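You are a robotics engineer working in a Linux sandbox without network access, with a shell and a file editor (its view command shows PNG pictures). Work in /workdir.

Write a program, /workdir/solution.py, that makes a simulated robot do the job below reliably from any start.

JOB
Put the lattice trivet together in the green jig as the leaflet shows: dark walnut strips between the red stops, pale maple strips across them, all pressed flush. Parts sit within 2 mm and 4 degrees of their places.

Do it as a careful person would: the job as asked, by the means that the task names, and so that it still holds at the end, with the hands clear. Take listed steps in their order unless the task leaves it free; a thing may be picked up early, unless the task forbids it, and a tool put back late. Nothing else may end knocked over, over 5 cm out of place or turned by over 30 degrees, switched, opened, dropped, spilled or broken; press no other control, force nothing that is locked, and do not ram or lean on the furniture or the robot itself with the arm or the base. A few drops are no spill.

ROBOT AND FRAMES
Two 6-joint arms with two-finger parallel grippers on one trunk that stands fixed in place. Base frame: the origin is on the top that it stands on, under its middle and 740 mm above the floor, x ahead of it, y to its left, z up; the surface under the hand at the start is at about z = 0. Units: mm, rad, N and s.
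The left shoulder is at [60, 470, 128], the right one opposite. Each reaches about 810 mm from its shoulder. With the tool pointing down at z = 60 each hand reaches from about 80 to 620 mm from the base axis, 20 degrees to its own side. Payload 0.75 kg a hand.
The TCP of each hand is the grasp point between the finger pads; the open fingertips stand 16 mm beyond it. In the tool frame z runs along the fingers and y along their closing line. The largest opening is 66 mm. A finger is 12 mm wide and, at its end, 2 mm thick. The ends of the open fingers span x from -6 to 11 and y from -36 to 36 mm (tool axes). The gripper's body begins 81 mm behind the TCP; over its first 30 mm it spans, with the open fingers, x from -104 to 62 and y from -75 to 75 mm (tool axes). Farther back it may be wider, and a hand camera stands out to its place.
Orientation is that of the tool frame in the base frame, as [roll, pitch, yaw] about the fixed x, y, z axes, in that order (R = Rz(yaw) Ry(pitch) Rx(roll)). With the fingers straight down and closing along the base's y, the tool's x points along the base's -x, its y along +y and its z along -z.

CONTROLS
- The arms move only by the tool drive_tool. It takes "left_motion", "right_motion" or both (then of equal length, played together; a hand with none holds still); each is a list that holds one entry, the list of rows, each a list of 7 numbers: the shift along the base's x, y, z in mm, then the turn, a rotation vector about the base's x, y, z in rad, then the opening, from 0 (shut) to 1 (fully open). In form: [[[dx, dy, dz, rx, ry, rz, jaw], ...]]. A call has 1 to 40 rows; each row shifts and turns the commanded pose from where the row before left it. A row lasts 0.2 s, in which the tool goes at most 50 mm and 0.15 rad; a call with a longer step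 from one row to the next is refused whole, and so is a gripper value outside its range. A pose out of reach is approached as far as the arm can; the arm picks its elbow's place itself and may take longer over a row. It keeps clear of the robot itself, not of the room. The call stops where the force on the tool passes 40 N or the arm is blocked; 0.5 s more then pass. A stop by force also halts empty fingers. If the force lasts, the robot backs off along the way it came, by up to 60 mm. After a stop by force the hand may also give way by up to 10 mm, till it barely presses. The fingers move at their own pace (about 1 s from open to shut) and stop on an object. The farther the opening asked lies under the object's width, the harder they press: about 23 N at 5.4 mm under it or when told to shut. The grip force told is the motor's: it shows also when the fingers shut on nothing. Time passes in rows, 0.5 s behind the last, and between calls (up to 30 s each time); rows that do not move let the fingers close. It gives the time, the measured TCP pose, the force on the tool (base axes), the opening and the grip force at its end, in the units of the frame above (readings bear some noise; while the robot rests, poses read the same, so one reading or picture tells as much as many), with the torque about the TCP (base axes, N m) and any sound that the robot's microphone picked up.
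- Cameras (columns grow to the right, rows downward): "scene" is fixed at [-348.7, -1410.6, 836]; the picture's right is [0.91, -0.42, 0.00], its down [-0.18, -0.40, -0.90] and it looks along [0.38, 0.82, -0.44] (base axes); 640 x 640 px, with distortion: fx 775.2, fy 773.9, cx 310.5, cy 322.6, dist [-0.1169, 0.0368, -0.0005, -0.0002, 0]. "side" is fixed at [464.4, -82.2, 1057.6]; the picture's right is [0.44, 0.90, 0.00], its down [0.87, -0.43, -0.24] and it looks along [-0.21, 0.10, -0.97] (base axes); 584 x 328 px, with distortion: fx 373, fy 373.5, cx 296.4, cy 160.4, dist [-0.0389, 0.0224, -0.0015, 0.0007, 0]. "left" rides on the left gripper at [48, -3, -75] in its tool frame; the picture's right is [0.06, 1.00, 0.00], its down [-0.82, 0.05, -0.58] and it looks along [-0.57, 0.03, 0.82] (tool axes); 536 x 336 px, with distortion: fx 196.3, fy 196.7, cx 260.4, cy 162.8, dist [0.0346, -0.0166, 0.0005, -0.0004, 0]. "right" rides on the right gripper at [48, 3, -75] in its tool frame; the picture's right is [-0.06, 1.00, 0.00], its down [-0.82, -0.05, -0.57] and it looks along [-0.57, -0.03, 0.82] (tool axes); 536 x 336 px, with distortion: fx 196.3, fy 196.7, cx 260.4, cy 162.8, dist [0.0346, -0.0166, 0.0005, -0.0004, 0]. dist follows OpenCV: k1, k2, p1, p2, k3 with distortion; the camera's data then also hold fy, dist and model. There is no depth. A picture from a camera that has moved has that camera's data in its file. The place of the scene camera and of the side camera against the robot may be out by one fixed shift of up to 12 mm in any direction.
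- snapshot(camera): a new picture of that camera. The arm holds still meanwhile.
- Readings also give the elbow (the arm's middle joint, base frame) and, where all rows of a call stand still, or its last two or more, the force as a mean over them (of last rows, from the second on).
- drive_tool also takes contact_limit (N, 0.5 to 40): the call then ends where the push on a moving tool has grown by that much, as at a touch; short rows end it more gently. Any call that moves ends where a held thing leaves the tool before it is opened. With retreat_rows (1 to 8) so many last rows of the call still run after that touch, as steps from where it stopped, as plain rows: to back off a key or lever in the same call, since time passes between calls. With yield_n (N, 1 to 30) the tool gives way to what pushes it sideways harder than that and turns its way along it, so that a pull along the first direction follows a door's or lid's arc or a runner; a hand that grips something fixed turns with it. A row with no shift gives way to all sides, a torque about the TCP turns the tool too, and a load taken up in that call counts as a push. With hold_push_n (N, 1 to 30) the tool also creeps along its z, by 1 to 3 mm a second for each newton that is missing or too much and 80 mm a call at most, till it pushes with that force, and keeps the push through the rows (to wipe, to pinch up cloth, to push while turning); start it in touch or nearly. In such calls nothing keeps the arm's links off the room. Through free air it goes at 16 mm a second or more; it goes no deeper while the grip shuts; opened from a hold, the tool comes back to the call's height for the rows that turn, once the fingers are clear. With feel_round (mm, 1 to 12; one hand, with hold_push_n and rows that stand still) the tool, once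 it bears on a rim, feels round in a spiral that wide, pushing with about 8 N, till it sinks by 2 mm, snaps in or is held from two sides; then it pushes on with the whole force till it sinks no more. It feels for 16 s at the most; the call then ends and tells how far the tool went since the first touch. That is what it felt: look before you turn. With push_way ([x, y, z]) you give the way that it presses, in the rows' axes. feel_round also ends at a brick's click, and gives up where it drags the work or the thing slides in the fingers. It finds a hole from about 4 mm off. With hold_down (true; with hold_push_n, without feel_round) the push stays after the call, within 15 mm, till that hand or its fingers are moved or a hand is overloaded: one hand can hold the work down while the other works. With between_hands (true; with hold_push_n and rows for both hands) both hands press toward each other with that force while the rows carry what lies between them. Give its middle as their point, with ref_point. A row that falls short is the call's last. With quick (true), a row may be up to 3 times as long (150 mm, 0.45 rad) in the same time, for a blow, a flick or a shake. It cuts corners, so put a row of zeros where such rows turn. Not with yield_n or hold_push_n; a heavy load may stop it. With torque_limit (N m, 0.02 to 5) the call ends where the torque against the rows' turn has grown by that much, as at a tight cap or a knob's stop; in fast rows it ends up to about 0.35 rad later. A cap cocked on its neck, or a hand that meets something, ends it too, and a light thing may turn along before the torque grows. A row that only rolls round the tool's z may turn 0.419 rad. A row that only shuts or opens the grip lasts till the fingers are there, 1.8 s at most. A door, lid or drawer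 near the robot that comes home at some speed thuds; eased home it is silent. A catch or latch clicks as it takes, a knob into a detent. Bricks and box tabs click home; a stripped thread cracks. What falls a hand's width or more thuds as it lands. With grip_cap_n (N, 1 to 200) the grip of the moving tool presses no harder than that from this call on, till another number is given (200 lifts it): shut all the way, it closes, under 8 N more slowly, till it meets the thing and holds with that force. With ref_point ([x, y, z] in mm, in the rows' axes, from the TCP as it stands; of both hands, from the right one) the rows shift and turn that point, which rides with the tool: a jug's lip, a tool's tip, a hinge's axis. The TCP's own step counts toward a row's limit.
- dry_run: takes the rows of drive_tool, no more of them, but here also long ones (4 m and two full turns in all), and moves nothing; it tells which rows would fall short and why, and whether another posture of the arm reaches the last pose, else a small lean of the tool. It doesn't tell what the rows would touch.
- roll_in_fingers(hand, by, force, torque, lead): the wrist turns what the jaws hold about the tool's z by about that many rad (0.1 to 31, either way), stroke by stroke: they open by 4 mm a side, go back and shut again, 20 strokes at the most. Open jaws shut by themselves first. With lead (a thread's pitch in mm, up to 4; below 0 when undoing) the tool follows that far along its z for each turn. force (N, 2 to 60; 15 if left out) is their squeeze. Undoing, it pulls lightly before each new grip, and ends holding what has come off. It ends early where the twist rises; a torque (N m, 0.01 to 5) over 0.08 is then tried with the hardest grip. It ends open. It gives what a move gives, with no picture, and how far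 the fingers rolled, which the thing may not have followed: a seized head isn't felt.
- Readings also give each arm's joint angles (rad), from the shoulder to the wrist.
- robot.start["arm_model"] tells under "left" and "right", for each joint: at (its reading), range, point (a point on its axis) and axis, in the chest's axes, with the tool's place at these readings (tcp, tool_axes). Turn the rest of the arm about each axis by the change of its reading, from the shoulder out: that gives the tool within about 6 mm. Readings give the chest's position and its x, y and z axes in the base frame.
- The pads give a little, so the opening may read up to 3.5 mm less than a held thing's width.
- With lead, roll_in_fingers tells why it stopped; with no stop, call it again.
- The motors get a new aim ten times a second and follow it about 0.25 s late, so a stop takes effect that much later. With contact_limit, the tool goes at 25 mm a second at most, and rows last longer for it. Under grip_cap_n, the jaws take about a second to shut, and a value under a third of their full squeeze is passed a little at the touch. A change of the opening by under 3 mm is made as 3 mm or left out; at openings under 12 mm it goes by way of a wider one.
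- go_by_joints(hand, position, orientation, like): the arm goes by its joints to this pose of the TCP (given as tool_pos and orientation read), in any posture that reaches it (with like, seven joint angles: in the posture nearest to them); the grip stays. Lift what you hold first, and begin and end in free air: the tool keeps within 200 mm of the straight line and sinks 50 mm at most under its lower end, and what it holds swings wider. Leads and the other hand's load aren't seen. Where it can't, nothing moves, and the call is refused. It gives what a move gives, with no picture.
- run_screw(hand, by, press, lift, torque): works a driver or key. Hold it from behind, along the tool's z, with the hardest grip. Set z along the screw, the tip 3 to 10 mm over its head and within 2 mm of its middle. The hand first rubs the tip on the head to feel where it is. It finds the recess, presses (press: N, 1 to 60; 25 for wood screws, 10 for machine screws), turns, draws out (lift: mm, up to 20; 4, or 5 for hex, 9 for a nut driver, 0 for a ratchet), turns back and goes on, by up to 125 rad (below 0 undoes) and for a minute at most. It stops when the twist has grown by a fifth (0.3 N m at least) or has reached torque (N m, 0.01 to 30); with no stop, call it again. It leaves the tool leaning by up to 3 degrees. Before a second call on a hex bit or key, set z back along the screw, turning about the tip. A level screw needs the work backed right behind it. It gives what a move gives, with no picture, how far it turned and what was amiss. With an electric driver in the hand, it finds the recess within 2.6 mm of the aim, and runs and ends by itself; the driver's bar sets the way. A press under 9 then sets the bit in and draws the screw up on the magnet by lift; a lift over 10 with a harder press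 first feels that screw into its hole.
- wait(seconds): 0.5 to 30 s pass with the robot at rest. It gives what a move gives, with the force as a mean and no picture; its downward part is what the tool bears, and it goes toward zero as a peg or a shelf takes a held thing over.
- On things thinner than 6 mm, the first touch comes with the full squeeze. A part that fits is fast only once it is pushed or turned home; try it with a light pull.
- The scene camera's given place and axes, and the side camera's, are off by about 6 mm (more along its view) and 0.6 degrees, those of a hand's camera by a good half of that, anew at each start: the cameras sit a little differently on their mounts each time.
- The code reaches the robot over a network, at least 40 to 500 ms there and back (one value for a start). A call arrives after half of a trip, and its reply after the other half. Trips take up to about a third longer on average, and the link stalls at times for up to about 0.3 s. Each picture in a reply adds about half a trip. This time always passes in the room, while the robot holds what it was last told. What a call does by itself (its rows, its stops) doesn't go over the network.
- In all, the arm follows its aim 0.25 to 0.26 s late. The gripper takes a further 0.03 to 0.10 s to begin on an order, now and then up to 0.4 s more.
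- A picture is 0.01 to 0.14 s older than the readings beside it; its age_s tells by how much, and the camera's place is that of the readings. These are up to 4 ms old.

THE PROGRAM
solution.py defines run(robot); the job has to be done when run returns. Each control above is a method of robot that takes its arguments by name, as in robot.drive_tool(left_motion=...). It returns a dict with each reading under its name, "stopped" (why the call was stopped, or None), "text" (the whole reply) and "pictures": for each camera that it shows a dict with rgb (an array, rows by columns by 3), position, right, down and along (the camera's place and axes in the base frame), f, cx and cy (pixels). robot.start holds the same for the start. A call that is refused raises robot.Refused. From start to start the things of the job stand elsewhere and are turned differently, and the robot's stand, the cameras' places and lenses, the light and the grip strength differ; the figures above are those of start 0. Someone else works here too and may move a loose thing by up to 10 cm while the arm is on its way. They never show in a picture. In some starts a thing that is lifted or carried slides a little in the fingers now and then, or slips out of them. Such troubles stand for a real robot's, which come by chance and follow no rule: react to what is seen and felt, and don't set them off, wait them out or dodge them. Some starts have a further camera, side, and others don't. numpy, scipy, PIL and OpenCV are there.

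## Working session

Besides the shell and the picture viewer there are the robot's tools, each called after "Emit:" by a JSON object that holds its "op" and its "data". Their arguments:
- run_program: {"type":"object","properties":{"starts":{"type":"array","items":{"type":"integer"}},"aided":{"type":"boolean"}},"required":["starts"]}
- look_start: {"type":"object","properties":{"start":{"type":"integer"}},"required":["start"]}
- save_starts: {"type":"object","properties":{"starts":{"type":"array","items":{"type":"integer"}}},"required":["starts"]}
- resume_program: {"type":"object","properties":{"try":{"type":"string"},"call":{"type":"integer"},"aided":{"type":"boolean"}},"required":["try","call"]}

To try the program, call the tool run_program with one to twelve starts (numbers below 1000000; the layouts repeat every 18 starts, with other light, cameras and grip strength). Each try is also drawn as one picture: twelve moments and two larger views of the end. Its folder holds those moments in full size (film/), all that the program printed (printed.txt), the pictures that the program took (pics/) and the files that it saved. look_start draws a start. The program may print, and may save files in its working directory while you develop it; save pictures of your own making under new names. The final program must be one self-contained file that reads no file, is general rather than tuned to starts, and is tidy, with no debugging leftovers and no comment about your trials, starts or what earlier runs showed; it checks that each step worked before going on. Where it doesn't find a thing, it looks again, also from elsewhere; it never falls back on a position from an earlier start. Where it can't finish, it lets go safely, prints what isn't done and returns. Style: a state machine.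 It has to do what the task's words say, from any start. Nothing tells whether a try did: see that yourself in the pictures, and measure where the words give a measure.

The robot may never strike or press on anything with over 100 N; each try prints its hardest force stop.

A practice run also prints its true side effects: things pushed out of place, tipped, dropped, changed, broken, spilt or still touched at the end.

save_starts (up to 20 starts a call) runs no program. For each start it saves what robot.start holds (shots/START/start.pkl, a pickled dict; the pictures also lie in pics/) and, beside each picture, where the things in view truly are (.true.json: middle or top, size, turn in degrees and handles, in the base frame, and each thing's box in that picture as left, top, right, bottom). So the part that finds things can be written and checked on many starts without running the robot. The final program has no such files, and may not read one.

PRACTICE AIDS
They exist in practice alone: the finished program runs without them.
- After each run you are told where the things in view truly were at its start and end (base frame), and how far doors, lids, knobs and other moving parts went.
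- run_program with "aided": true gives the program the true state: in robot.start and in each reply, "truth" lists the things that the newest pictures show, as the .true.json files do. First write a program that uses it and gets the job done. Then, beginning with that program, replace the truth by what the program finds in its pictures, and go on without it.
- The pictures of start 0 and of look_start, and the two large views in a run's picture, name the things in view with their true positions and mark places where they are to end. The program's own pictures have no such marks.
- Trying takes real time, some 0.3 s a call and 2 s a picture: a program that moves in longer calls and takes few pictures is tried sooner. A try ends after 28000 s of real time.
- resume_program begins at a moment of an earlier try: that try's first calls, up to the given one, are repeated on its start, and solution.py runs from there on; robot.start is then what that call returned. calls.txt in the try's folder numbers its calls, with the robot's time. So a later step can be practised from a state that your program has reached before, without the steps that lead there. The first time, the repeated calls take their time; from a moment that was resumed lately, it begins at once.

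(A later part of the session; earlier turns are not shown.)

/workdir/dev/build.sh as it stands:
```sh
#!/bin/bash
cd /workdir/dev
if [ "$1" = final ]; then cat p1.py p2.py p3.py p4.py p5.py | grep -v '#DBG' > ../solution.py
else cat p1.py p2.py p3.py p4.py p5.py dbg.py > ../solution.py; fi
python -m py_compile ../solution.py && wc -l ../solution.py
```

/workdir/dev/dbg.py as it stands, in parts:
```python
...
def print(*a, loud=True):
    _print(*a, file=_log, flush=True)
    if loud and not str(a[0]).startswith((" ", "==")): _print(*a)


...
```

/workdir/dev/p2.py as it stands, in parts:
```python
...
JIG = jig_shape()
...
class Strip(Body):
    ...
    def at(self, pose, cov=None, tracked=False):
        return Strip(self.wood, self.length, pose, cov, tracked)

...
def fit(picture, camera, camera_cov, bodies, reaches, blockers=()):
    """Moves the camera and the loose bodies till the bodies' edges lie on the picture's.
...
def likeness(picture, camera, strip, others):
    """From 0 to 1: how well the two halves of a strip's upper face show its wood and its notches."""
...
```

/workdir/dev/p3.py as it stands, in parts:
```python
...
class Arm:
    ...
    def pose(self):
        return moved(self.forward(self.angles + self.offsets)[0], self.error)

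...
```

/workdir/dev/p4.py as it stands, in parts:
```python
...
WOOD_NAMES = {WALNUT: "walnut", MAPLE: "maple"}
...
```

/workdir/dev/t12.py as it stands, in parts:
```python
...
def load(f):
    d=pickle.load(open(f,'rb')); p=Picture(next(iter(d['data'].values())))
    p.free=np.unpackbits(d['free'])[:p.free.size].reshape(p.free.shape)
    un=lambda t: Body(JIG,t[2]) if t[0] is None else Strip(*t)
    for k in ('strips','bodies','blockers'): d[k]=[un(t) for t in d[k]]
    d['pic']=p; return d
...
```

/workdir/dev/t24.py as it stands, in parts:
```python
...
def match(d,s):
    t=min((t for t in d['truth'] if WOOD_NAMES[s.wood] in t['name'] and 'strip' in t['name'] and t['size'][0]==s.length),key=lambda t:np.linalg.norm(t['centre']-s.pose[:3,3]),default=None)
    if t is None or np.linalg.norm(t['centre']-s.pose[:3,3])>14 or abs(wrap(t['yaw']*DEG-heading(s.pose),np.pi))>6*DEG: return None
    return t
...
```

```bash
cd /workdir; sed -n 1,300p dev/p5.py
```

```text
# ---------------------------------------------------------------- planning

CARRY_HEIGHT = 60.0
GRIP_OPENING, GRIP_DEPTH = 28.0, 3.0
# A fallen strip is set on its edge at this roll and pushed over: opening, way sideways and way up, stage by stage.
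TIPPING = 53 * DEG
TIPPING_STROKE = ((0, 6, -4), (21, 15, -4), (27, 25, 2))
# How far behind a strip's middle the fingers may take it.  The first place keeps both ends in the
# camera's view and lies between two crossing strips; the others do for a move on the bench.
GRIP_PLACES = {LONG: (63, 21, 95, -21), SHORT: (21, 52, -21)}
LEAN_COSTS = {0.0: 0, 10 * DEG: 1, 20 * DEG: 2.5, -12 * DEG: 2}
GRIPPER_CORNERS = np.array(box_corners((-104, 70), (-75, 75), (-81,)))
# Places round the jig, as x, y and heading in degrees: where a strip may be put down,
# and, for either side, where the camera looks for strips, first and then further.
PARKING = [*itertools.product(range(-240, -40, 40), range(-300, 301, 60), [90]),
           *itertools.product((-120, -60, 0), (*range(-365, -160, 40), *range(165, 370, 40)), [0])]
FIRST_VIEWS = [(-50, 240, 0), (-50, 300, -90), (-50, 420, 0)]
FURTHER_VIEWS = [(-110, 240, 0), (-110, 180, -45), (-50, 300, -45), (70, 480, -45), (-50, 60, -90),
                 (-50, 180, -90), (10, 360, 45), (-170, 0, -90), (0, 20, 0)]


@dataclass
class Move:
    """One arm takes a strip's bed from start to goal.

    hold is the tool's pose on that bed, roll the quarter turns by which the strip lies rolled on it.
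    """
    cost: float
    arm: Arm
    strip: Strip
    start: np.ndarray
    hold: np.ndarray
    roll: int
    goal: np.ndarray = None
    slot: Slot = None


def view_pose(point, yaw, height, lean, back=48.0):
    """A pose of the tool whose camera has a point on the bench in view between the fingers."""
    return fingers_at(level(*point[:2], height, yaw) @ frame((-back, 0, 0)), lean)


def views_of(strip, height, lean):
    """Poses of the tool that show a strip: from its two ends and from its two sides."""
    point, yaw = strip.pose[:3, 3], heading(strip.pose)
    return [view_pose(point, yaw + quarter * QUARTER, height + 30 * (quarter % 2), lean, -20 if quarter % 2 else 48)
            for quarter in range(4)]


def meets_leaflet(jig, tool):
    """Whether the gripper's body comes near the leaflet, which leans back behind the jig."""
    x, y, z = apply(inverse(jig) @ tool, GRIPPER_CORNERS).T
    return bool(((x > PLATE_HALF + 12 + 0.35 * z) & (abs(y) < 250)).any())


def effort(arm, tool, jig):
    """How awkward a pose of the tool is for an arm; infinite where it won't do."""
    stretch, twist = arm.stretch(raised(tool, max(0, 85 - tool[2, 3]))), abs(arm.twist(tool)) / DEG
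    out = np.linalg.norm(tool[:2, 3] - arm.shoulder[:2])
    if stretch > REACH or twist > 160 or out < 130 or meets_leaflet(jig, tool):
        return np.inf
    return max(0, stretch - 530) / 12 + max(0, twist - 90) / 25 + max(0, 220 - out) / 20


def grips(bench, strip, spare):
    """The ways to take hold of a strip, as moves without a goal; with spare, also at the other places."""
    found = []
    places = GRIP_PLACES[strip.length][:None if spare else 1]
    for start, place, lean in itertools.product((strip.bed(), strip.bed() @ HALF_TURN), places, LEAN_COSTS):
        roll = strip.at(strip.facing(start[:3, 0])).roll
        hold = fingers_at(frame((-place, 0, -1 if roll else -GRIP_DEPTH)), lean)
        cost = LEAN_COSTS[lean] + 3 * (place != places[0]) + 3 * bench.clashes(start @ hold, GRIP_OPENING, strip)
        for arm in bench.arms:
            found.append(Move(cost + effort(arm, start @ hold, bench.jig), arm, strip, start, hold, roll))
    return [move for move in found if move.cost < np.inf]


def taken_to(bench, moves, place, slot=None):
    """The moves with a place as their goal, either way round.  A fallen strip is tipped toward upright."""
    found = []
    for move, goal in itertools.product(moves, (place, place @ HALF_TURN)):
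        goal = rolled(raised(goal, 2.3 * bool(move.roll)), -np.sign(move.roll) * TIPPING)
        cost = move.cost + 1.5 * effort(move.arm, goal @ move.hold, bench.jig)
        if cost < np.inf:
            found.append(replace(move, cost=cost, goal=goal, slot=slot))
    return found


def moves_into(bench, strip, slots):
    """The moves that take a strip straight into one of the slots."""
    moves = [] if strip.roll else grips(bench, strip, False)
    return [move for slot in slots if slot.kind == strip.kind
            for move in taken_to(bench, moves, slot.strip(bench.jig).pose, slot)]


def is_free_place(bench, parked, strip):
    """Whether a strip may be parked there: clear of the jig, the robot and the other strips."""
    line = parked.line()
    return (abs(apply(inverse(bench.jig), line)[:, :2]).max(1).min() > PLATE_HALF + 30 and line[:, 0].min() > 30
            and parked.distance(np.zeros(3)) > 100 and all(parked.distance(arm.shoulder) > 140 for arm in bench.arms)
            and all(other is strip or other.distance(line).min() > 35 for other in bench.loose)
            and all(parked.distance(place) > 30 for place in bench.barred))


def moves_aside(bench, strip, moves, slots):
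    """The moves with a free place on the bench as their goal, rated also by the way on from there."""
    found = []
    for x, y, yaw in PARKING:
        parked = strip.at(bench.jig @ level(x, y, HEIGHT / 2 - PLATE_TOP, yaw * DEG))
        if is_free_place(bench, parked, strip):
            onward = min((move.cost for move in moves_into(bench, parked, slots)), default=50)
            found += [replace(move, cost=move.cost + onward + 7) for move in taken_to(bench, moves, parked.pose)]
    return found


def tipping_stages(goal, hold):
    """The tool's poses after it has set a strip on its edge: the stroke, then back and upright."""
    stroke = [frame(np.r_[way * goal[:2, 2] / np.sin(TIPPING), up]) @ goal @ hold for _, way, up in TIPPING_STROKE]
    return [*stroke, drawn_back(stroke[-1], 35), level(*goal[:2, 3], 70, heading(goal)) @ hold]


def has_room(bench, move):
    """Whether the leaning hand stays clear of other things while it tips a strip over."""
    tools = [move.goal @ move.hold, raised(tipping_stages(move.goal, move.hold)[2], -2)] if move.roll else []
    return not any(bench.clashes(tool, GRIP_OPENING, move.strip) or meets_leaflet(bench.jig, tool) for tool in tools)


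def carry_stages(move, jig):
    """The bed's poses on its way: up, away from the leaflet, across while it turns, and over its goal."""
    stages = []
    for end in (move.start, move.goal):
        high = level(*end[:2, 3], CARRY_HEIGHT + HEIGHT / 2, heading(end))
        x = apply(inverse(jig), high[:3, 3])[0]
        excess = x + move.strip.length / 2 - PLATE_HALF + 8
        turns = abs(wrap(heading(move.start) - heading(move.goal))) > 20 * DEG
        back = frame(-excess * jig[:3, 0]) @ high
        lengthwise = abs(end[:3, 0] @ jig[:3, 0]) > 0.5
        stages.append([high, back] if excess > 0 and (turns or lengthwise and end is move.start) else [high])
    return stages[0] + stages[1][::-1]


# ---------------------------------------------------------------- the job

MOST_SETBACKS = 10


class State(Enum):
    CALIBRATE = auto()
    SURVEY = auto()
    PLAN = auto()
    GRIP = auto()
    CARRY = auto()
    SET_ASIDE = auto()
    SEAT = auto()
    PRESS = auto()
    CHECK = auto()
    RECOVER = auto()
    GIVE_UP = auto()
    FINISH = auto()
    END = auto()


class Job:
    """The state machine.  Each state is a method that returns the next state."""

    def __init__(self, robot):
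        self.robot = robot
        self.arms = [Arm(robot, "left"), Arm(robot, "right")]
        self.bench = Bench(self.arms)
        self.active = None      # the arm that is not at its rest
        self.move = None        # the move in hand
        self.held = None        # the strip in the fingers, in the tool frame
        self.lost = None        # a strip to be looked for, where it was last
        self.slot = None        # the slot to be pressed, and the points at which
        self.presses = []
        self.unchecked = []     # filled slots that have to be looked at
        self.pressed = []       # slots pressed since their strip was last laid in
        self.failed_grips = []
        self.setbacks = []      # for each one, how many slots were filled then

    def run(self):
        state = State.CALIBRATE
        while state is not State.END:
            DEBUG.state(self, state)  #DBG
            try:
                state = getattr(self, state.name.lower())()
            except (Stopped, self.robot.Refused, np.linalg.LinAlgError) as trouble:
                state = self.setback(f"{state.name}: {trouble}", State.RECOVER)

    def setback(self, text, state):
        """Reports a trouble and goes on with a state, unless the job no longer gets on."""
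        print(text)
        self.setbacks.append(len(self.bench.filled))
        return state if self.setbacks.count(self.setbacks[-1]) <= MOST_SETBACKS else State.GIVE_UP

    def doubt_lattice(self):
        """Marks the top layer for a check.  Maple strips that lie right hold the walnut ones right."""
        filled = self.bench.filled
        self.unchecked = [slot for slot in filled if slot.wood == MAPLE] or list(filled)

    # -------- moving an empty hand

    def rest_pose(self, arm):
        return fingers_at(level(*(arm.shoulder[:2] + (220, -20 * arm.side)), 170, 0))

    def use(self, arm):
        """Makes room for an arm: the other one goes to its rest."""
        other = self.active
        if other not in (None, arm) and not self.travel(other, self.rest_pose(other)):
            other.go(raised(other.pose, 80))
            other.jump(self.rest_pose(other))
        self.active = arm

    def travel(self, arm, goal):
        """Takes an empty hand to a pose above everything on the bench; tells whether there was a way."""
        self.use(arm)
        start = arm.pose
        stages = [arm.within_reach(raised(pose, 85 - pose[2, 3])) for pose in (start, goal) if pose[2, 3] < 80]
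        if start[2, 3] < 60:
            stages.insert(0, raised(start, 65 - start[2, 3]))
        route = arm.route([*stages, goal], 42)
        if not arm.can_follow(route):
            return False
        arm.follow(arm.path(route))
        return True

    def visit(self, tools, opening, exact=False):
        """Takes a hand to one pose after another, the handiest first; yields the arm and the pose.

        Unless exact, a pose may be shifted into an arm's reach.
        """
        options = []
        for (index, tool), arm in itertools.product(enumerate(tools), self.arms):
            pose = tool if exact else arm.within_reach(tool)
            cost = effort(arm, pose, self.bench.jig) + np.linalg.norm(gap(pose, tool)) / 15
            if cost < 12:
                options.append((cost, index, arm, pose))
        while options:
            options.sort(key=lambda option: option[0] + 4 * (option[2] is not self.active)
                         + 2 * np.linalg.norm(gap(option[3], option[2].pose)[3:]))
            _, index, arm, pose = options.pop(0)
            arm.opening = opening
            if self.travel(arm, pose):
                options = [option for option in options if option[1] != index]
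                yield arm, pose

    def looks(self, tools):
        """Yields the picture and the camera's pose from one pose of the tool after another."""
        for arm, _ in self.visit(tools, FULL_OPENING):
            yield self.bench.look(arm)

    # -------- handling a strip

    def is_holding(self):
        width = HEIGHT if self.move.roll % 2 else WIDTH
        return width - 3.6 < self.move.arm.width < width + 1.5

    def choose(self, moves):
        """Takes up the cheapest move that the robot can make; tells whether there was one."""
        moves = sorted(moves, key=lambda move: move.cost + (move.arm is not self.active))
        for move in itertools.islice((move for move in moves if has_room(self.bench, move)), 40):
            self.use(move.arm)
            stages = carry_stages(move, self.bench.jig)
            tools = [bed @ move.hold for bed in (stages[0], move.start, *stages, move.goal)]
            tools += tipping_stages(move.goal, move.hold) if move.roll else []
            if move.arm.can_follow(move.arm.route(tools, 60, inverse(move.hold))):
                self.move = move
                DEBUG.note("move", move.arm.hand, move.cost, str(move.slot), move.start[:3, 3], heading(move.start) / DEG, move.goal[:3, 3], heading(move.goal) / DEG, move.hold[:3, 3], "roll", move.roll)  #DBG
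                return True
        return False

    def put_aside(self, reason):
        """Plans to put the held strip down on the bench, to be gripped anew."""
        arm = self.move.arm
        strip = self.held.at(arm.pose @ self.held.pose)
        holding = Move(0, arm, strip, strip.bed(), inverse(self.held.pose), self.move.roll)
        self.doubt_lattice()
        if not self.choose(moves_aside(self.bench, strip, [holding], self.bench.open_slots())):
            self.move = replace(self.move, slot=None)
        return self.setback(reason, State.CARRY)

    def watch(self, *doubts):
        """Looks at the held strip and the jig; returns the strip where it is now, or None.

        Each doubt is a shift and a turn by which it may have moved in the fingers.
        """
        arm, bench = self.move.arm, self.bench
        picture, camera = bench.look(arm, self.held)
        pose = arm.pose @ self.held.pose
        for shift, turn in doubts:
            expected = self.held.at(pose, spread(pose, shift, turn, apply(arm.pose, TIP)))
            strip = track(picture, camera, expected, bench.fixed() + bench.loose)
            DEBUG.show(picture, camera, [strip], "held", pose)  #DBG
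            DEBUG.note("inhand", gap(inverse(arm.pose) @ strip.pose, self.held.pose) * [1, 1, 1, 57, 57, 57])  #DBG
            if strip.support > 0.65:
                self.held = strip.at(inverse(arm.pose) @ strip.pose)
                return strip
        return None
```

```bash
cd /workdir; sed -n 301,600p dev/p5.py; cat dev/dbg.py
```

```text
    def bring(self, pose, speed=8.0, free=True):
        """Takes the held strip to a pose."""
        self.move.arm.go(pose @ inverse(self.held.pose), speed=speed, free=free)

    def felt_miss(self, goal):
        """Where the held strip's ends lie from those of a goal pose, by the arm's readings."""
        return self.held.at(self.move.arm.pose @ self.held.pose).miss(goal)

    def line_up(self, pose):
        """Approaches a pose of the held strip again and again, till it is met closely."""
        for _ in range(6):
            self.move.arm.approach(pose @ inverse(self.held.pose))
            DEBUG.note("hover", self.felt_miss(pose).ravel())  #DBG
            if (abs(self.felt_miss(pose)) < (0.9, 0.7, 2)).all():
                break

    def land(self, aim, walnut):
        """Lowers the held strip and pushes it down; harder once a maple strip's notches have taken."""
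        arm = self.move.arm
        for height in (0,) if walnut else (14, 5):
            self.bring(raised(aim, height), speed=6, free=False)
            DEBUG.note("level", height, self.felt_miss(aim).ravel(), "F", arm.force)  #DBG
            if self.felt_miss(aim)[0, 2] > height + 4:
                break
        arm.push(4, 8, 8)
        DEBUG.note("pushed", self.felt_miss(aim).ravel(), "F", arm.force)  #DBG
        if not walnut and self.felt_miss(aim)[0, 2] < 6:
            for force in (12, 18):
                arm.push(force / 2, force, force)
                DEBUG.note("pushed", self.felt_miss(aim).ravel(), "F", arm.force)  #DBG

    def let_go(self):
        arm = self.move.arm
        arm.push(0, 0)
        arm.set_opening(GRIP_OPENING)
        self.held = None
        arm.go(raised(arm.pose, 30), speed=12)

    # -------- states

    def calibrate(self):
        """Finds each camera's mount and the jig, and from views of the jig the joints' offsets."""
        bench = self.bench
        for arm in self.arms if not self.setbacks else ():
            bench.sight_jig(arm, Picture(self.robot.start["pictures"][arm.hand]))
            arm.jump(self.rest_pose(arm))
        for arm, y in itertools.product(self.arms, (0, 120, -120)):
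            if bench.jig is None and self.travel(arm, arm.within_reach(view_pose((300, y), 0, 220, -15 * DEG))):
                bench.sight_jig(arm, arm.picture())
        if bench.jig is None:
            return self.setback("The jig is not to be seen.", State.CALIBRATE)
        for arm in self.arms:
            middle, seen = bench.jig[:3, 3] + (-20, 20 * arm.side, 0), 0
            for yaw, height, lean in ((45, 150, -10), (90, 90, 0), (0, 70, 0), (50, 70, 10)):
                pose = view_pose(middle, -arm.side * yaw * DEG, height + 10 * len(self.setbacks), lean * DEG)
                seen += self.travel(arm, arm.within_reach(pose)) and bench.sight_jig(arm, arm.picture())
                DEBUG.note("calib", arm.hand, seen, arm.offsets / DEG, bench.jig[:3, 3], heading(bench.jig) / DEG)  #DBG
            if seen < 2:
                return self.setback(f"The {arm.hand} camera does not see the jig.", State.CALIBRATE)
        return State.SURVEY

    def survey(self):
        """Looks round till every strip is accounted for, beginning where one was lost."""
        bench, troubled = self.bench, bool(self.setbacks)
        rounds = [views_of(self.lost, 130, -10 * DEG)] if self.lost else []
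        for views in (FIRST_VIEWS, FURTHER_VIEWS):
            rounds.append([view_pose(apply(bench.jig, (x, y * side, 0)), side * yaw * DEG, 230, -15 * DEG)
                           for x, y, yaw in views for side in (-1, 1)])
        for picture, camera in itertools.chain.from_iterable(map(self.looks, rounds)):
            bench.spot(picture, camera, troubled)
            if not bench.missing():
                break
        self.lost = None
        return State.PLAN

    def plan(self):
        """Chooses what comes next: a strip that has strayed onto the jig, a check, or the leaflet's next strip."""
        bench, slots = self.bench, self.bench.open_slots()
        strips = [strip for strip in bench.loose if bench.is_on_jig(strip) or strip.pose[2, 3] > HEIGHT / 2 + 5]
        strips = [strip for strip in strips if strip.pose[2, 3] > max(other.pose[2, 3] for other in strips) - 7]
        for strip, slot in itertools.product(strips, slots):
            miss = abs(strip.miss(slot.strip(bench.jig).pose))
            if strip.kind == slot.kind and not strip.roll and (miss < (2.5, 2, 9)).all() and self.pressed.count(slot) < 2:
                bench.loose.remove(strip)
                place = GRIP_PLACES[slot.length][0]
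                self.slot, self.presses = slot, list(apply(strip.pose, [(x, 0, HEIGHT / 2) for x in (-place, place)]))
                return State.PRESS
        if not strips and self.unchecked:
            return State.CHECK
        if not strips and not slots:
            return State.FINISH
        strips = strips or [strip for strip in bench.loose if strip.kind == slots[0].kind]
        moves = [move for strip in strips for move in moves_into(bench, strip, slots)]
        if min((move.cost for move in moves), default=np.inf) > 7 or self.failed_grips:
            moves += [move for strip in strips for move in moves_aside(bench, strip, grips(bench, strip, True), slots)]
        for move, tool in itertools.product(moves, self.failed_grips):
            move.cost += 6 * (np.linalg.norm(gap(move.start @ move.hold, tool) * (1, 1, 1, 30, 30, 30)) < 15)
        if self.choose(moves):
            return State.GRIP
        return self.setback("No strip for the next slot is in sight and in reach.", State.SURVEY)

    def grip(self):
        """Looks at the strip from above and from close by, and takes it if it still lies as it did."""
        move, bench = self.move, self.bench
        arm, strip = move.arm, move.strip.at(move.strip.facing(move.start[:3, 0]))
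        self.failed_grips.append(move.start @ move.hold)
        arm.opening = FULL_OPENING
        if not self.travel(arm, arm.within_reach(drawn_back(move.start @ move.hold, 80, 20))):
            return self.setback("There is no way to the strip.", State.PLAN)
        bench.loose.remove(move.strip)
        self.lost = strip
        fallen = strip.roll or strip.pose[2, 3] > HEIGHT / 2 + 4
        for look, doubt in enumerate((5, 2.5, 2, 2)):
            picture, camera = bench.look(arm)
            cov = spread(strip.bed(), (doubt, doubt, 4 if fallen else 2.5), (5, 3, 2) if fallen else (0.5, 0.8, 2))
            fitted = refit(picture, camera, strip.at(strip.pose, cov), bench.fixed() + bench.loose)
            DEBUG.show(picture, camera, [fitted], "grip")  #DBG
            if not fitted.is_borne_out() or not (look or any(fitted.ends)):
                return self.setback("The strip no longer lies as it did.", State.SURVEY)
            strip = fitted if fallen else strip.at(fitted.bed())
            tool = strip.bed() @ move.hold
            off = gap(tool, arm.pose)
            DEBUG.note("grip", fitted.pose[:3, 3], off * [1, 1, 1, 57, 57, 57])  #DBG
            if (abs(off[:3] @ tool[:3, :3]) < (4, 3.5, 35)).all():
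                break
            arm.opening = GRIP_OPENING
            arm.go(drawn_back(tool, 24), speed=20)
        arm.go(tool, speed=8)
        arm.set_opening(0)
        DEBUG.note("width", arm.width, gap(tool, arm.pose) * [1, 1, 1, 57, 57, 57])  #DBG
        if not self.is_holding():
            self.let_go()
            return self.setback("The fingers did not close on the strip as they should.", State.SURVEY)
        self.held = strip.at(inverse(raised(move.hold, arm.pose[2, 3] - tool[2, 3])))
        self.lost, self.failed_grips = None, []
        return State.CARRY

    def carry(self):
        """Lifts the strip and takes it, low, to above its goal."""
        move = self.move
        arm = move.arm
        move.start = arm.pose @ self.held.pose
        first, *stages = (pose @ inverse(self.held.pose) for pose in carry_stages(move, self.bench.jig))
        arm.go(first, speed=15, about=self.held.pose)
        arm.go(*stages, speed=28, about=self.held.pose)
        if not self.is_holding():
            return self.setback("The strip has left the fingers.", State.RECOVER)
        return State.SEAT if move.slot else State.SET_ASIDE

    def set_aside(self):
        """Puts the strip down on the bench.  A fallen one is set on its edge and pushed over."""
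        arm, goal, strip = self.move.arm, self.move.goal, self.held
        arm.go(raised(goal, 14) @ inverse(strip.pose), speed=20, about=strip.pose)
        self.bring(raised(goal, -1), speed=5, free=False)
        arm.push(2, 4)
        if not self.move.roll:
            self.let_go()
            self.bench.loose.append(strip.at(goal))
            return State.PLAN
        *stroke, back, upright = tipping_stages(arm.pose @ strip.pose, inverse(strip.pose))
        self.held, self.lost = None, strip.at(goal)
        for tool, (opening, _, _) in zip(stroke, TIPPING_STROKE):
            arm.opening = opening
            arm.follow(arm.path([tool] * 3), free=False)
            DEBUG.note("tip", gap(arm.pose, tool)[:3], "F", arm.force)  #DBG
        arm.go(back, upright, speed=15)
        return self.setback("A fallen strip has been tipped over.", State.SURVEY)

    def seat(self):
        """Lines the strip up over its slot by sight, lowers it, and looks whether it has gone in."""
        move, bench = self.move, self.bench
        arm, goal, slot = move.arm, move.goal, move.slot
        walnut = slot.wood == WALNUT
        hover, aim = (10 if walnut else 24), goal
        if walnut:
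            # The fingers can push it down the chamfer of the near stop, and of the blocks beside an outer row.
            aim = frame(-0.5 * goal[:3, 0] - 0.6 * int(slot.row / 2) * bench.jig[:3, 0]) @ goal
        for _ in range(6):
            # A little aside from the slot, no edge of the jig lies close behind the strip's end.
            self.bring(raised(goal, hover + 5) @ frame((6, 0, 0)), speed=15)
            seen = self.watch(((3, 0.6, 1.5), (0.7, 2.5, 0.6)), ((8, 1, 5), (2, 7, 1.5)))
            tool = raised(goal, 3) @ inverse(self.held.pose)
            if seen is None or bench.clashes(tool, GRIP_OPENING, None) or meets_leaflet(bench.jig, tool):
                return self.put_aside("The strip has shifted in the fingers.")
            self.line_up(raised(aim, hover))
            self.land(aim, walnut)
            seen = self.watch(((0.2, 0.1, 0.3), (0.1, 1.5, 0.1)))
            if seen is not None: DEBUG.note("down", slot.wood, seen.miss(goal).ravel(), "F", arm.force)  #DBG
            if seen is not None and (seen.miss(goal)[:, 2] < (2.2, 5)).all() and abs(seen.miss(goal)[:, :2]).max() < 1.6:
                self.let_go()
                self.slot, self.presses = slot, [apply(goal, (GRIP_PLACES[slot.length][0], 0, HEIGHT / 2))]
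                self.pressed = []
                return State.PRESS
            arm.go(raised(arm.pose, hover - self.felt_miss(goal)[:, 2].min()), speed=10)
        return self.put_aside(f"The {slot} does not go in.")

    def press(self):
        """Presses the strip flush with the shut fingertips."""
        bench, slot = self.bench, self.slot
        bench.filled.append(slot)
        self.pressed.append(slot)
        self.unchecked = [slot, *self.unchecked]
        if slot.length == SHORT and not any(other.length == SHORT for other in self.bench.open_slots()):
            self.doubt_lattice()
        force = 8 if slot.wood == WALNUT else 20
        for point in self.presses:
            above = [fingers_at(level(*point + (0, 0, 35), heading(bench.jig) + quarter * QUARTER), lean)
                     for quarter in range(4) for lean in LEAN_COSTS]
            for arm, pose in self.visit([pose for pose in above if not meets_leaflet(bench.jig, raised(pose, -35))], 0, True):
                bench.look(arm)
                for _ in range(3):
                    arm.approach(raised(pose, -27))
                    DEBUG.note("over", gap(arm.pose, raised(pose, -27))[:3])  #DBG
                    if np.linalg.norm(gap(arm.pose, pose)[:2]) < 2:
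                        break
                arm.go(raised(pose, -36), speed=5, free=False)
                for share in (0.6, 1):
                    arm.push(share * force / 2, share * force, share * force)
                    DEBUG.note("pressed", gap(arm.pose, raised(pose, -35))[:3], "F", arm.force)  #DBG
                arm.push(0, 0)
                arm.go(raised(arm.pose, 25), speed=10)
                break
        return State.CHECK

    def check(self):
        """Looks at a filled slot till one view shows its strip in place; else the strip counts as loose."""
        bench, slot = self.bench, self.unchecked[0]
        astray = None
        for picture, camera in self.looks(views_of(slot.strip(bench.jig), 75, 0)):
            for each in set(self.unchecked):
                strip = bench.measure(picture, camera, each)
                DEBUG.note("check", str(each), strip and strip.miss(each.strip(bench.jig).pose).ravel())  #DBG
                if strip and (abs(strip.miss(each.strip(bench.jig).pose)) < (1.5, 1.4, 2.4)).all():
                    self.unchecked = [other for other in self.unchecked if other != each]
                elif strip and each == slot:
                    astray = strip.at(strip.pose)
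            if slot not in self.unchecked:
                return State.PLAN
        self.unchecked = [other for other in self.unchecked if other != slot]
        bench.filled.remove(slot)
        if astray:
            bench.loose.append(astray)
        self.lost = None if astray else slot.strip(bench.jig)
        return self.setback(f"The {slot} is not in its place.", State.PLAN if astray else State.SURVEY)

    def recover(self):
        """After a stop or a loss: lifts the hand, then puts its strip aside or goes to look for it."""
        arm = self.active
        if not self.bench.sightings or arm is None:
            return State.CALIBRATE
        DEBUG.note("RECOVER", arm.hand, arm.width, arm.pose[:3, 3], arm.force)  #DBG
        if self.held and not self.is_holding():
            self.held, self.lost = None, self.held.at(arm.pose @ self.held.pose)
        if not self.held:
            arm.set_opening(GRIP_OPENING)
        lifted = raised(arm.pose, max(10, 85 - arm.pose[2, 3]))
        upright = level(*lifted[:3, 3], heading(lifted @ HALF_TURN)) @ frame(axes=fingers_at(np.eye(4))[:3, :3])
        arm.go(lifted if arm.can_follow(arm.route([lifted])) else upright, speed=12, free=False)
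        arm.jump(arm.pose)
        if self.held:
            self.bench.barred.append(self.move.goal[:3, 3])
            return self.put_aside("The strip is put aside.")
        self.doubt_lattice()
        return State.SURVEY if self.lost else State.PLAN

    def give_up(self):
        """Puts down what is held and tells what is left undone."""
        with suppress(Stopped, self.robot.Refused):
            if self.held and self.is_holding():
                self.put_aside("Giving up.")
                self.carry()
                self.set_aside()
        for slot in itertools.chain(*STEPS):
            if slot not in self.bench.filled or slot in self.unchecked:
                print(f"Not done: the {slot}.")
        return self.withdraw()

    def finish(self):
        print("All ten strips lie flush in their places.")
        return self.withdraw()

    def withdraw(self):
        with suppress(Stopped, self.robot.Refused):
            if self.active:
                self.active.set_opening(GRIP_OPENING)
                self.use(self.arms[self.active is self.arms[0]])
        return State.END


def run(robot):
    Job(robot).run()


_print, _log = print, open("log.txt", "w")
def print(*a, loud=True):
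    _print(*a, file=_log, flush=True)
    if loud and not str(a[0]).startswith((" ", "==")): _print(*a)


class DEBUG:
    n = 0
    dump = True
    robot = None
    reply = None
    np.set_printoptions(precision=1, suppress=True, linewidth=220)

    def state(job, state):
        if DEBUG.robot is None:
            DEBUG.robot = job.robot
            for name in ("drive_tool", "snapshot"):
                def wrapped(_f=getattr(job.robot, name), _n=name, **k):
                    r = _f(**k); DEBUG.calls += 1
                    if _n == "snapshot": DEBUG.reply = r; DEBUG.n += 1
                    else:
                        DEBUG.time, DEBUG.text = r["time"], r["text"]
                        for line in r["text"].split("\n"):
                            if "sound" in line or "heard" in line: print("      SOUND", line)
                    return r
                setattr(job.robot, name, wrapped)
        print(f"== {state.name} t={DEBUG.time} pic={DEBUG.n}")
    time = 0
    calls = 0

    def note(*a):
        print("  ", *[round(float(x), 1) if isinstance(x, (float, np.floating)) else x for x in a])

    def look(bench, arm, picture, camera, bodies, blockers):
        import pickle, copy
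        DEBUG.bodies, DEBUG.blockers, DEBUG.arm = bodies, blockers, arm
        print("      look", DEBUG.n, arm.hand, [(b.shown, round(b.support, 2)) for b in bodies if b.shown > 15], "err", arm.error * [1, 1, 1, 57, 57, 57])

    def show(picture, camera, strips, tag, prior=None):
        import pickle, os
        truth = (DEBUG.reply or {}).get("truth") or []
        for s in strips:
            t = min((t for t in truth if WOOD_NAMES[s.wood] in t["name"]), key=lambda t: np.linalg.norm(t["centre"] - s.pose[:3, 3]), default=None)
            print("      ", tag, WOOD_NAMES[s.wood], s.length, s.pose[:3, 3], round(heading(s.pose) / DEG, 1), "sup", round(s.support, 2), s.shown, "roll", s.roll, "like", round(s.likeness, 2), [int(e) for e in s.ends],
                  "" if t is None else f"truth {t['size'][0]} {t['centre']} {t['yaw']} tilt {t.get('tilt')} {t.get('foot_top_z')}")
        pack = lambda b: (getattr(b, "wood", None), getattr(b, "length", None), b.pose)
        pickle.dump(dict(data=DEBUG.reply["pictures"], free=np.packbits(picture.free), camera=camera, strips=[pack(s) for s in strips], bodies=[pack(b) for b in DEBUG.bodies],
                         blockers=[pack(b) for b in DEBUG.blockers], prior=prior, truth=truth, tool=DEBUG.arm.pose), open(f"d{DEBUG.n:03d}{tag}.pkl", "wb")) if DEBUG.dump else None
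        im = cv2.resize(picture.rgb[:, :, ::-1].astype(np.uint8), None, fx=2, fy=2, interpolation=cv2.INTER_CUBIC)
        allb = [*[b for b in DEBUG.bodies if not (tag.startswith('slot') and b.shape is strips[0].shape and np.linalg.norm(b.pose[:3, 3] - strips[0].pose[:3, 3]) < 15)], *strips]
        for b in allb:
            i, px, n, kk, w = visible_edges(picture, camera, b, allb)
            if not len(i): continue
            t, f = picture.find_edges(px, n, kk, 2.5); ok = f & (np.linalg.norm(t - px, axis=1) < 1.3)
            for p, o in zip(px, ok): cv2.circle(im, tuple(np.rint((p + .5) * 2 - .5).astype(int)), 1, ((255, 80, 0) if b not in strips else (0, 255, 0)) if o else (0, 0, 255), -1)
        im = np.ascontiguousarray(im[::-1, ::-1]); cv2.putText(im, f"{DEBUG.n} {tag}", (10, 30), 0, 1, (0, 255, 255), 2)
        cv2.imwrite(f"v{DEBUG.n:03d}{tag}.jpg", im, [1, 80])


DROPS = 0.0
if DROPS:
    _carry, _rng = Job.carry, None
    def carry(self):
        global _rng
        move, arm = self.move, self.move.arm
        _rng = _rng or np.random.default_rng(int(abs(arm.home_pose[0, 3]) * 1000))
        if move.strip.roll or self.setbacks.count(len(self.bench.filled)) > 2 or _rng.random() > DROPS:
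            return _carry(self)
        move.start = arm.pose @ self.held.pose
        stages = carry_stages(move, self.bench.jig) + [raised(move.goal, 10 if move.strip.wood == WALNUT else 24)] * bool(move.slot)
        route = arm.route([p @ inverse(self.held.pose) for p in stages], 28, self.held.pose)
        k = int(_rng.integers(3, len(route) + 4)); roll = _rng.choice([0, 0, 0, -40, 40]) * (k < len(route) - 6)
        arm.follow(arm.path(route[:k]))
        if roll: arm.go(rolled(raised(arm.pose @ self.held.pose, 10), roll * DEG) @ inverse(self.held.pose), about=self.held.pose)
        print(f"   TESTDROP {k}/{len(route)} roll {roll}")
        arm.opening = 40
        if roll or k >= len(route): arm.send([arm.command])
        else: arm.follow(arm.path(route[k:k + 3]), free=False)
        arm.go(raised(arm.pose, 25)); arm.set_opening(0)
        raise Stopped("test drop")
    Job.carry = carry
```

```bash
cd /workdir; dev/build.sh; cat dev/t23.py; cat dev/t12.py; cat dev/t24.py; cat dev/t20.py | head -40; ls runs | tail -50
```

```text
1770 ../solution.py
__name__='x'; exec(open('/workdir/dev/t20.py').read())
for s in range(18):
    job,strips=world(s); b=job.bench; b.loose=strips; out=[]; t=time.time()
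    job.choose=lambda moves: (setattr(job,'move',min(moves,key=lambda m:m.cost)) or True) if moves else False
    for k in range(16):
        st=job.plan()
        if st is not State.GRIP: break
        m=job.move; b.loose.remove(m.strip); out.append(f'{m.arm.hand[0]}{m.cost:.0f}'+('' if m.slot else '*'))
        if m.slot: b.filled.append(m.slot)
        else: b.loose.append(m.strip.at(m.goal))
    print(s,st.name,len(strips),' '.join(out),round(time.time()-t,1))
exec(open('/workdir/dev/util.py').read().replace("os.path.dirname(os.path.abspath(__file__))","'/workdir/dev'"))
import glob
def load(f):
    d=pickle.load(open(f,'rb')); p=Picture(next(iter(d['data'].values())))
    p.free=np.unpackbits(d['free'])[:p.free.size].reshape(p.free.shape)
    un=lambda t: Body(JIG,t[2]) if t[0] is None else Strip(*t)
    for k in ('strips','bodies','blockers'): d[k]=[un(t) for t in d[k]]
    d['pic']=p; return d
if __name__=='__main__':
  ims=[]
  for run,ns in (('013_start20',(46,50,51,55,56,86,88)),('013_start29',(49,50,51,56,57,89,90))):
    for n in ns:
        d=load(glob.glob(f'/workdir/runs/{run}/d{n:03d}*.pkl')[0]); s=d['strips'][0]
        rel=inverse(d['camera'])@s.pose
        t=min((t for t in d['truth'] if 'maple' in t['name']),key=lambda t:np.linalg.norm(t['centre']-s.pose[:3,3]))
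        c=np.mean([t['centre'] for t in d['truth'] if 'long walnut' in t['name']],0)
        out=[]
        for tracked in (False,True):
            B=[b if b.shape is JIG else b.at(b.pose,None,tracked) for b in d['bodies']]
            cam,cov=fit(d['pic'],d['camera'],spread(d['tool'],2.5,0.7),B,(7,5,3,2.5),d['blockers'])
            p=(cam@rel)[:3,3]-B[0].pose[:3,3]-(0,0,9)
            print(run,n,tracked,p,'truth',t['centre']-c,'sd',np.sqrt(np.diag(cov))[:3],[(b.shown,round(b.support,2)) for b in B])
            if n in (55,56) and run[-1]=='0': ims.append(draw(d['pic'],cam,B,2,d['blockers']))
  sheet(ims[:2],2,'/workdir/tmp/a.png')
__name__='x'; exec(open('/workdir/dev/t12.py').read())
def upper_face(picture,camera,strip,others):
    """Colours on the two halves of the upper face: by half, notch and offset along."""
    quarter=strip.roll
    wide,high=(HEIGHT,WIDTH) if quarter%2 else (WIDTH,HEIGHT)
    count=int(strip.length/PITCH)+1
    offsets=np.array([-16,-13,-11,-5,-2.5,0,2.5,5,11,13,16])
    y,notch,off=np.meshgrid((-0.27*wide,0.27*wide),(np.arange(count)-(count-1)/2)*PITCH,offsets,indexing='ij')
    points=apply(rolled(strip.pose,-quarter*QUARTER),np.stack([notch+off,y,np.full_like(y,high/2)],-1)).reshape(-1,3)
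    pixels=picture.project(camera,points)
    seen=picture.is_free(pixels)
    for o in others: seen&=~crosses_boxes(camera[:3,3],points,o,0.5,False)
    return picture.colours(pixels[None])[0].reshape(2,count,11,3)+1,seen.reshape(2,count,11).all((0,2))
def feats(picture,camera,strip,others):
    c,seen=upper_face(picture,camera,strip,others)
    if not seen.any(): return None
    c=np.log(c[:,seen]); teeth=c[:,:,[0,1,2,8,9,10]]; tone=np.median(teeth,axis=2,keepdims=True)
    dev=c[:,:,3:8]-tone; dist=np.hypot(dev.mean(-1),2*dev.std(-1))
    notch=np.median(dist.max(2),axis=1)
    dt=teeth-tone; noise=np.median(np.hypot(dt.mean(-1),2*dt.std(-1)).max(2),axis=1)
    col=np.exp(np.median(teeth.reshape(-1,3),0)); ref=np.percentile(picture.rgb[picture.free>0][:,1],80)
    return np.r_[notch,noise,col[0]/col[1],col[2]/col[1],col[1]/ref,seen.sum()]
def match(d,s):
    t=min((t for t in d['truth'] if WOOD_NAMES[s.wood] in t['name'] and 'strip' in t['name'] and t['size'][0]==s.length),key=lambda t:np.linalg.norm(t['centre']-s.pose[:3,3]),default=None)
    if t is None or np.linalg.norm(t['centre']-s.pose[:3,3])>14 or abs(wrap(t['yaw']*DEG-heading(s.pose),np.pi))>6*DEG: return None
    return t
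if sys.argv[1:]==['go']:
  rows={}
  for f in sorted(glob.glob('/workdir/runs/01[45]*/d*spot.pkl')+glob.glob('/workdir/runs/01[45]*/d*grip.pkl')):
    d=load(f)
    for s in d['strips']:
        t=match(d,s); F=feats(d['pic'],d['camera'],s,d['bodies'])
        if F is None: continue
        rows.setdefault((WOOD_NAMES[s.wood],f[-8:-4],'false' if t is None else int(round(t['tilt']/90))),[]).append((F,f[14:-4],s.roll))
  for k,v in sorted(rows.items(),key=str):
    A=np.array([x[0] for x in v]); A[:,:2].sort(1); print(k,len(v))
    if len(v)>12: print(np.percentile(A,[0,2,50,98,100],axis=0))
    else:
        for x in v: print('  ',*x)
exec(open('/workdir/dev/util.py').read().replace("os.path.dirname(os.path.abspath(__file__))","'/workdir/dev'"))
import json,glob
class R: pass
def world(s):
    r=R(); r.start=pickle.load(open(f'/workdir/shots/{s}/start.pkl','rb'))
    job=Job(r)
    for arm in job.arms:
        pic=Picture(r.start['pictures'][arm.hand]); arm.mount=find_mount(pic,arm.read_mount,arm.width); pic.hide_fingers(arm.mount,arm.width); arm.pic=pic
        job.bench.sight_jig(arm,pic)
    ts={}
    for f in glob.glob(f'/workdir/shots/{s}/pics/*.true.json'):
        d=json.load(open(f)); d=d if isinstance(d,list) else d.get('things',d)
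        for t in d:
            if 'strip' in t['name']: ts[tuple(t['centre'])]=Strip(WALNUT if 'walnut' in t['name'] else MAPLE, LONG if 'long' in t['name'] else SHORT, level(*t['centre'],t['yaw']*DEG))
    return job,list(ts.values())
if __name__=='__main__':
    out={}
    for s in range(18):
        job,strips=world(s); out[s]=job.bench.jig
        print(s,job.bench.jig[:2,3].round(),round(heading(job.bench.jig)/DEG,1),[ (str(sl)[:7]+str(sl)[-2:],round(min([c+effort(a,g@fingers_at(frame((-al,0,-1)),le),job.bench.jig) for a in job.arms for al,le,c in GRIPS[sl.length][:4] for g in (sl.strip(job.bench.jig).pose,sl.strip(job.bench.jig).pose@HALF_TURN)]),1)) for st in STEPS for sl in st if sl.row in (2,1,-2)])
    pickle.dump(out,open('/workdir/tmp/jigs.pkl','wb'))
002_start0
003_start0
004_start0
005_start20
005_start22
005_start26
005_start29
006_start0
006_start22
006_start26
006_start29
007_start0
007_start26
008_start20
008_start29
009_start20
009_start29
010_start20
010_start29
011_start20
012_start20
012_start29
013_start20
013_start29
014_start20
014_start29
014_start36
014_start37
014_start39
014_start41
015_start20
015_start36
015_start37
015_start39
016_start36
016_start41
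017_start41
018_start20
018_start41
019_start20
019_start41
020_start22
020_start37
020_start41
```

```bash
cd /workdir; time python dev/t23.py
```

```text
0 FINISH 0 l0 l1 l2 l1 l8 r0 r1 r4 r0 r9* l0 1.3
1 FINISH 0 l0 l1 l2 l1 l9 r0 r1 r4 r0 r8* l0 1.3
2 FINISH 0 l0 l0 l0 l0 l2 r0 r0 r2 r0 r6 0.1
3 FINISH 0 r4 l5 l7* r0 l7* r0 l8* r1 r0 r0 r2 r0 r1 1.8
4 FINISH 0 r0 l7* r0 l7* r0 r6 l7* r0 r0 r0 r0 r0 r0 1.5
5 FINISH 0 l0 l0 l1 l0 l5 r1 r5 r7* l0 r1 r7* l0 1.4
6 FINISH 0 l1 l1 l1 l1 l6 r0 r1 r3 r0 r1 0.1
7 FINISH 0 l0 l0 l1 l0 l5 r1 r5 r7* l0 r1 r7* l0 1.4
8 FINISH 0 l0 l0 l1 l0 l5 r1 r6 r7* l0 r0 r7* l0 1.5
9 FINISH 0 l1 l2 l3 l2 l8* r1 r0 r2 r3 r0 r2 0.6
10 FINISH 0 l2 l2 l4 l4 l7* r0 r0 r1 r3 r0 r0 0.5
11 FINISH 0 l1 l2 l2 l2 l8* r1 r0 r2 r2 r0 r2 0.6
12 FINISH 0 l1 l2 l2 l2 l8* r1 r0 r0 r2 r0 r3 0.6
13 FINISH 0 l0 l0 l1 l0 l6 r0 r0 r2 r0 r7* l0 0.8
14 FINISH 0 l1 l1 l2 l1 l7* r0 r0 r0 r2 r0 r5 0.6
15 FINISH 0 l0 l1 l1 l1 l5 r0 r2 r2 r0 r3 0.1
16 FINISH 0 r2 l5 l7* r0 l7* r0 l8* r1 r0 r0 r0 r0 r1 1.8
17 FINISH 0 l0 l0 l0 l0 l7 r0 r0 r2 r0 r7* l0 0.7
real	0m32.183s
user	0m31.265s
sys	0m0.742s
```

```bash
cd /workdir; cat > dev/t27.py <<'EOF'
__name__='x'; exec(open('/workdir/dev/t24.py').read())
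import collections
# likeness on slot dumps and grip dumps
res=collections.defaultdict(list)
for f in sorted(glob.glob('/workdir/runs/01[45]*/d*slot*.pkl')):
    d=load(f); s=d['strips'][0]
    others=[b for b in d['bodies'] if b.shape is JIG or not (b.shape is s.shape and np.linalg.norm(b.pose[:3,3]-s.pose[:3,3])<15)]
    s=s.at(s.pose,np.eye(6)*1e-6,True)
    others=[b if b.shape is JIG else b.at(b.pose,None,True) for b in others]
    fit(d['pic'],d['camera'],None,[s],(2,),others)
    t=match(d,s)
    l=likeness(d['pic'],d['camera'],s,others)
    res[(WOOD_NAMES[s.wood],t is not None, s.support>0.72 and s.shown>25)].append((round(l,2),f[14:]))
for k,v in res.items():
    v.sort(); print(k,len(v),v[:8],np.median([x[0] for x in v]))
EOF
time python dev/t27.py
```

```text
('walnut', True, True) 84 [(0.0, '014_start29/d070slot3+2.pkl'), (0.0, '014_start29/d070slot3-1.pkl'), (0.0, '014_start29/d071slot3+1.pkl'), (0.0, '014_start29/d071slot3-1.pkl'), (0.0, '014_start29/d072slot3-1.pkl'), (0.0, '014_start41/d079slot3+0.pkl'), (0.0, '014_start41/d079slot3+1.pkl'), (0.0, '014_start41/d079slot3+2.pkl')] 0.88
('maple', True, True) 62 [(0.0, '015_start36/d090slot4+1.pkl'), (0.79, '014_start29/d071slot4-1.pkl'), (0.8, '015_start37/d061slot4+0.pkl'), (0.81, '015_start36/d076slot4+1.pkl'), (0.82, '014_start29/d070slot4+2.pkl'), (0.83, '014_start37/d042slot4-1.pkl'), (0.83, '014_start41/d059slot4+0.pkl'), (0.84, '014_start41/d071slot4-2.pkl')] 0.9
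('walnut', True, False) 17 [(0.0, '014_start29/d070slot3-2.pkl'), (0.0, '014_start29/d071slot3+2.pkl'), (0.0, '014_start29/d072slot3+2.pkl'), (0.0, '014_start41/d079slot3-1.pkl'), (0.0, '014_start41/d080slot3+0.pkl'), (0.0, '014_start41/d080slot3+2.pkl'), (0.0, '014_start41/d080slot3-2.pkl'), (0.0, '014_start41/d081slot3+2.pkl')] 0.1
('maple', True, False) 3 [(0.0, '014_start41/d079slot4+2.pkl'), (0.85, '015_start36/d090slot4+2.pkl'), (0.85, '015_start37/d095slot4+2.pkl')] 0.85
('walnut', False, False) 47 [(0.0, '015_start20/d068slot3+0.pkl'), (0.0, '015_start20/d069slot3+0.pkl'), (0.0, '015_start20/d070slot3+0.pkl'), (0.0, '015_start20/d071slot3+0.pkl'), (0.0, '015_start20/d126slot3+2.pkl'), (0.0, '015_start20/d126slot3-1.pkl'), (0.0, '015_start20/d126slot3-2.pkl'), (0.0, '015_start20/d127slot3+2.pkl')] 0.0
('maple', False, False) 4 [(0.0, '015_start20/d103slot4+0.pkl'), (0.0, '015_start20/d104slot4+0.pkl'), (0.0, '015_start20/d105slot4+0.pkl'), (0.0, '015_start20/d106slot4+0.pkl')] 0.0
('walnut', False, True) 1 [(0.11, '015_start20/d151slot3+0.pkl')] 0.11
real	0m2.942s
user	0m2.384s
sys	0m0.197s
```

```bash
cd /workdir; sed -i "s/res\[(WOOD_NAMES\[s.wood\],/res[(WOOD_NAMES[s.wood],any(getattr(b,'wood',0)==MAPLE for b in others),/" dev/t27.py; python dev/t27.py | cut -c1-420; grep -n "slot4+1" runs/015_start36/log.txt | head
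```

```text
('walnut', False, True, True) 67 [(0.27, '015_start20/d068slot3-2.pkl'), (0.48, '015_start20/d068slot3+2.pkl'), (0.55, '015_start37/d049slot3+1.pkl'), (0.59, '015_start36/d052slot3+1.pkl'), (0.64, '015_start37/d049slot3+2.pkl'), (0.65, '015_start20/d126slot3+1.pkl'), (0.66, '015_start37/d043slot3+1.pkl'), (0.67, '015_start20/d068slot3+1.pkl')] 0.9
('maple', False, True, True) 6 [(0.83, '014_start37/d042slot4-1.pkl'), (0.9, '014_start29/d044slot4+0.pkl'), (0.9, '015_start20/d099slot4+0.pkl'), (0.9, '015_start37/d055slot4-1.pkl'), (0.92, '014_start41/d052slot4-1.pkl'), (0.92, '015_start36/d058slot4-1.pkl')] 0.9
('maple', True, True, True) 56 [(0.0, '015_start36/d090slot4+1.pkl'), (0.79, '014_start29/d071slot4-1.pkl'), (0.8, '015_start37/d061slot4+0.pkl'), (0.81, '015_start36/d076slot4+1.pkl'), (0.82, '014_start29/d070slot4+2.pkl'), (0.83, '014_start41/d059slot4+0.pkl'), (0.84, '014_start41/d071slot4-2.pkl'), (0.84, '015_start36/d070slot4+0.pkl')] 0.9
('walnut', True, True, False) 13 [(0.0, '014_start29/d070slot3-2.pkl'), (0.0, '014_start29/d071slot3+2.pkl'), (0.0, '014_start29/d072slot3+2.pkl'), (0.0, '014_start41/d079slot3-1.pkl'), (0.0, '014_start41/d080slot3+0.pkl'), (0.0, '014_start41/d080slot3+2.pkl'), (0.0, '014_start41/d080slot3-2.pkl'), (0.0, '014_start41/d081slot3+2.pkl')] 0.0
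('walnut', True, True, True) 17 [(0.0, '014_start29/d070slot3+2.pkl'), (0.0, '014_start29/d070slot3-1.pkl'), (0.0, '014_start29/d071slot3+1.pkl'), (0.0, '014_start29/d071slot3-1.pkl'), (0.0, '014_start29/d072slot3-1.pkl'), (0.0, '014_start41/d079slot3+0.pkl'), (0.0, '014_start41/d079slot3+1.pkl'), (0.0, '014_start41/d079slot3+2.pkl')] 0.0
('maple', True, True, False) 3 [(0.0, '014_start41/d079slot4+2.pkl'), (0.85, '015_start36/d090slot4+2.pkl'), (0.85, '015_start37/d095slot4+2.pkl')] 0.85
('walnut', False, False, False) 47 [(0.0, '015_start20/d068slot3+0.pkl'), (0.0, '015_start20/d069slot3+0.pkl'), (0.0, '015_start20/d070slot3+0.pkl'), (0.0, '015_start20/d071slot3+0.pkl'), (0.0, '015_start20/d126slot3+2.pkl'), (0.0, '015_start20/d126slot3-1.pkl'), (0.0, '015_start20/d126slot3-2.pkl'), (0.0, '015_start20/d127slot3+2.pkl')] 0.0
('maple', False, False, False) 4 [(0.0, '015_start20/d103slot4+0.pkl'), (0.0, '015_start20/d104slot4+0.pkl'), (0.0, '015_start20/d105slot4+0.pkl'), (0.0, '015_start20/d106slot4+0.pkl')] 0.0
('walnut', False, True, False) 4 [(0.1, '015_start20/d126slot3+0.pkl'), (0.13, '015_start20/d127slot3+0.pkl'), (0.24, '015_start39/d043slot3+0.pkl'), (0.26, '015_start20/d150slot3+0.pkl')] 0.185
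('walnut', False, False, True) 1 [(0.11, '015_start20/d151slot3+0.pkl')] 0.11
398:       slot4+1 maple 208.0 [367.   20.2  20.1] -0.2 sup 1.0 99 [0, 1] truth 208.0 [370.0, 22.0, 21.0] 180.0 tilt 0 [12.0, 30.0]
488:       slot4+1 maple 208.0 [367.   20.4  21.1] -0.0 sup 1.0 26 [0, 1] truth 208.0 [371.0, 22.0, 21.0] -180.0 tilt 0 [12.0, 30.0]
```

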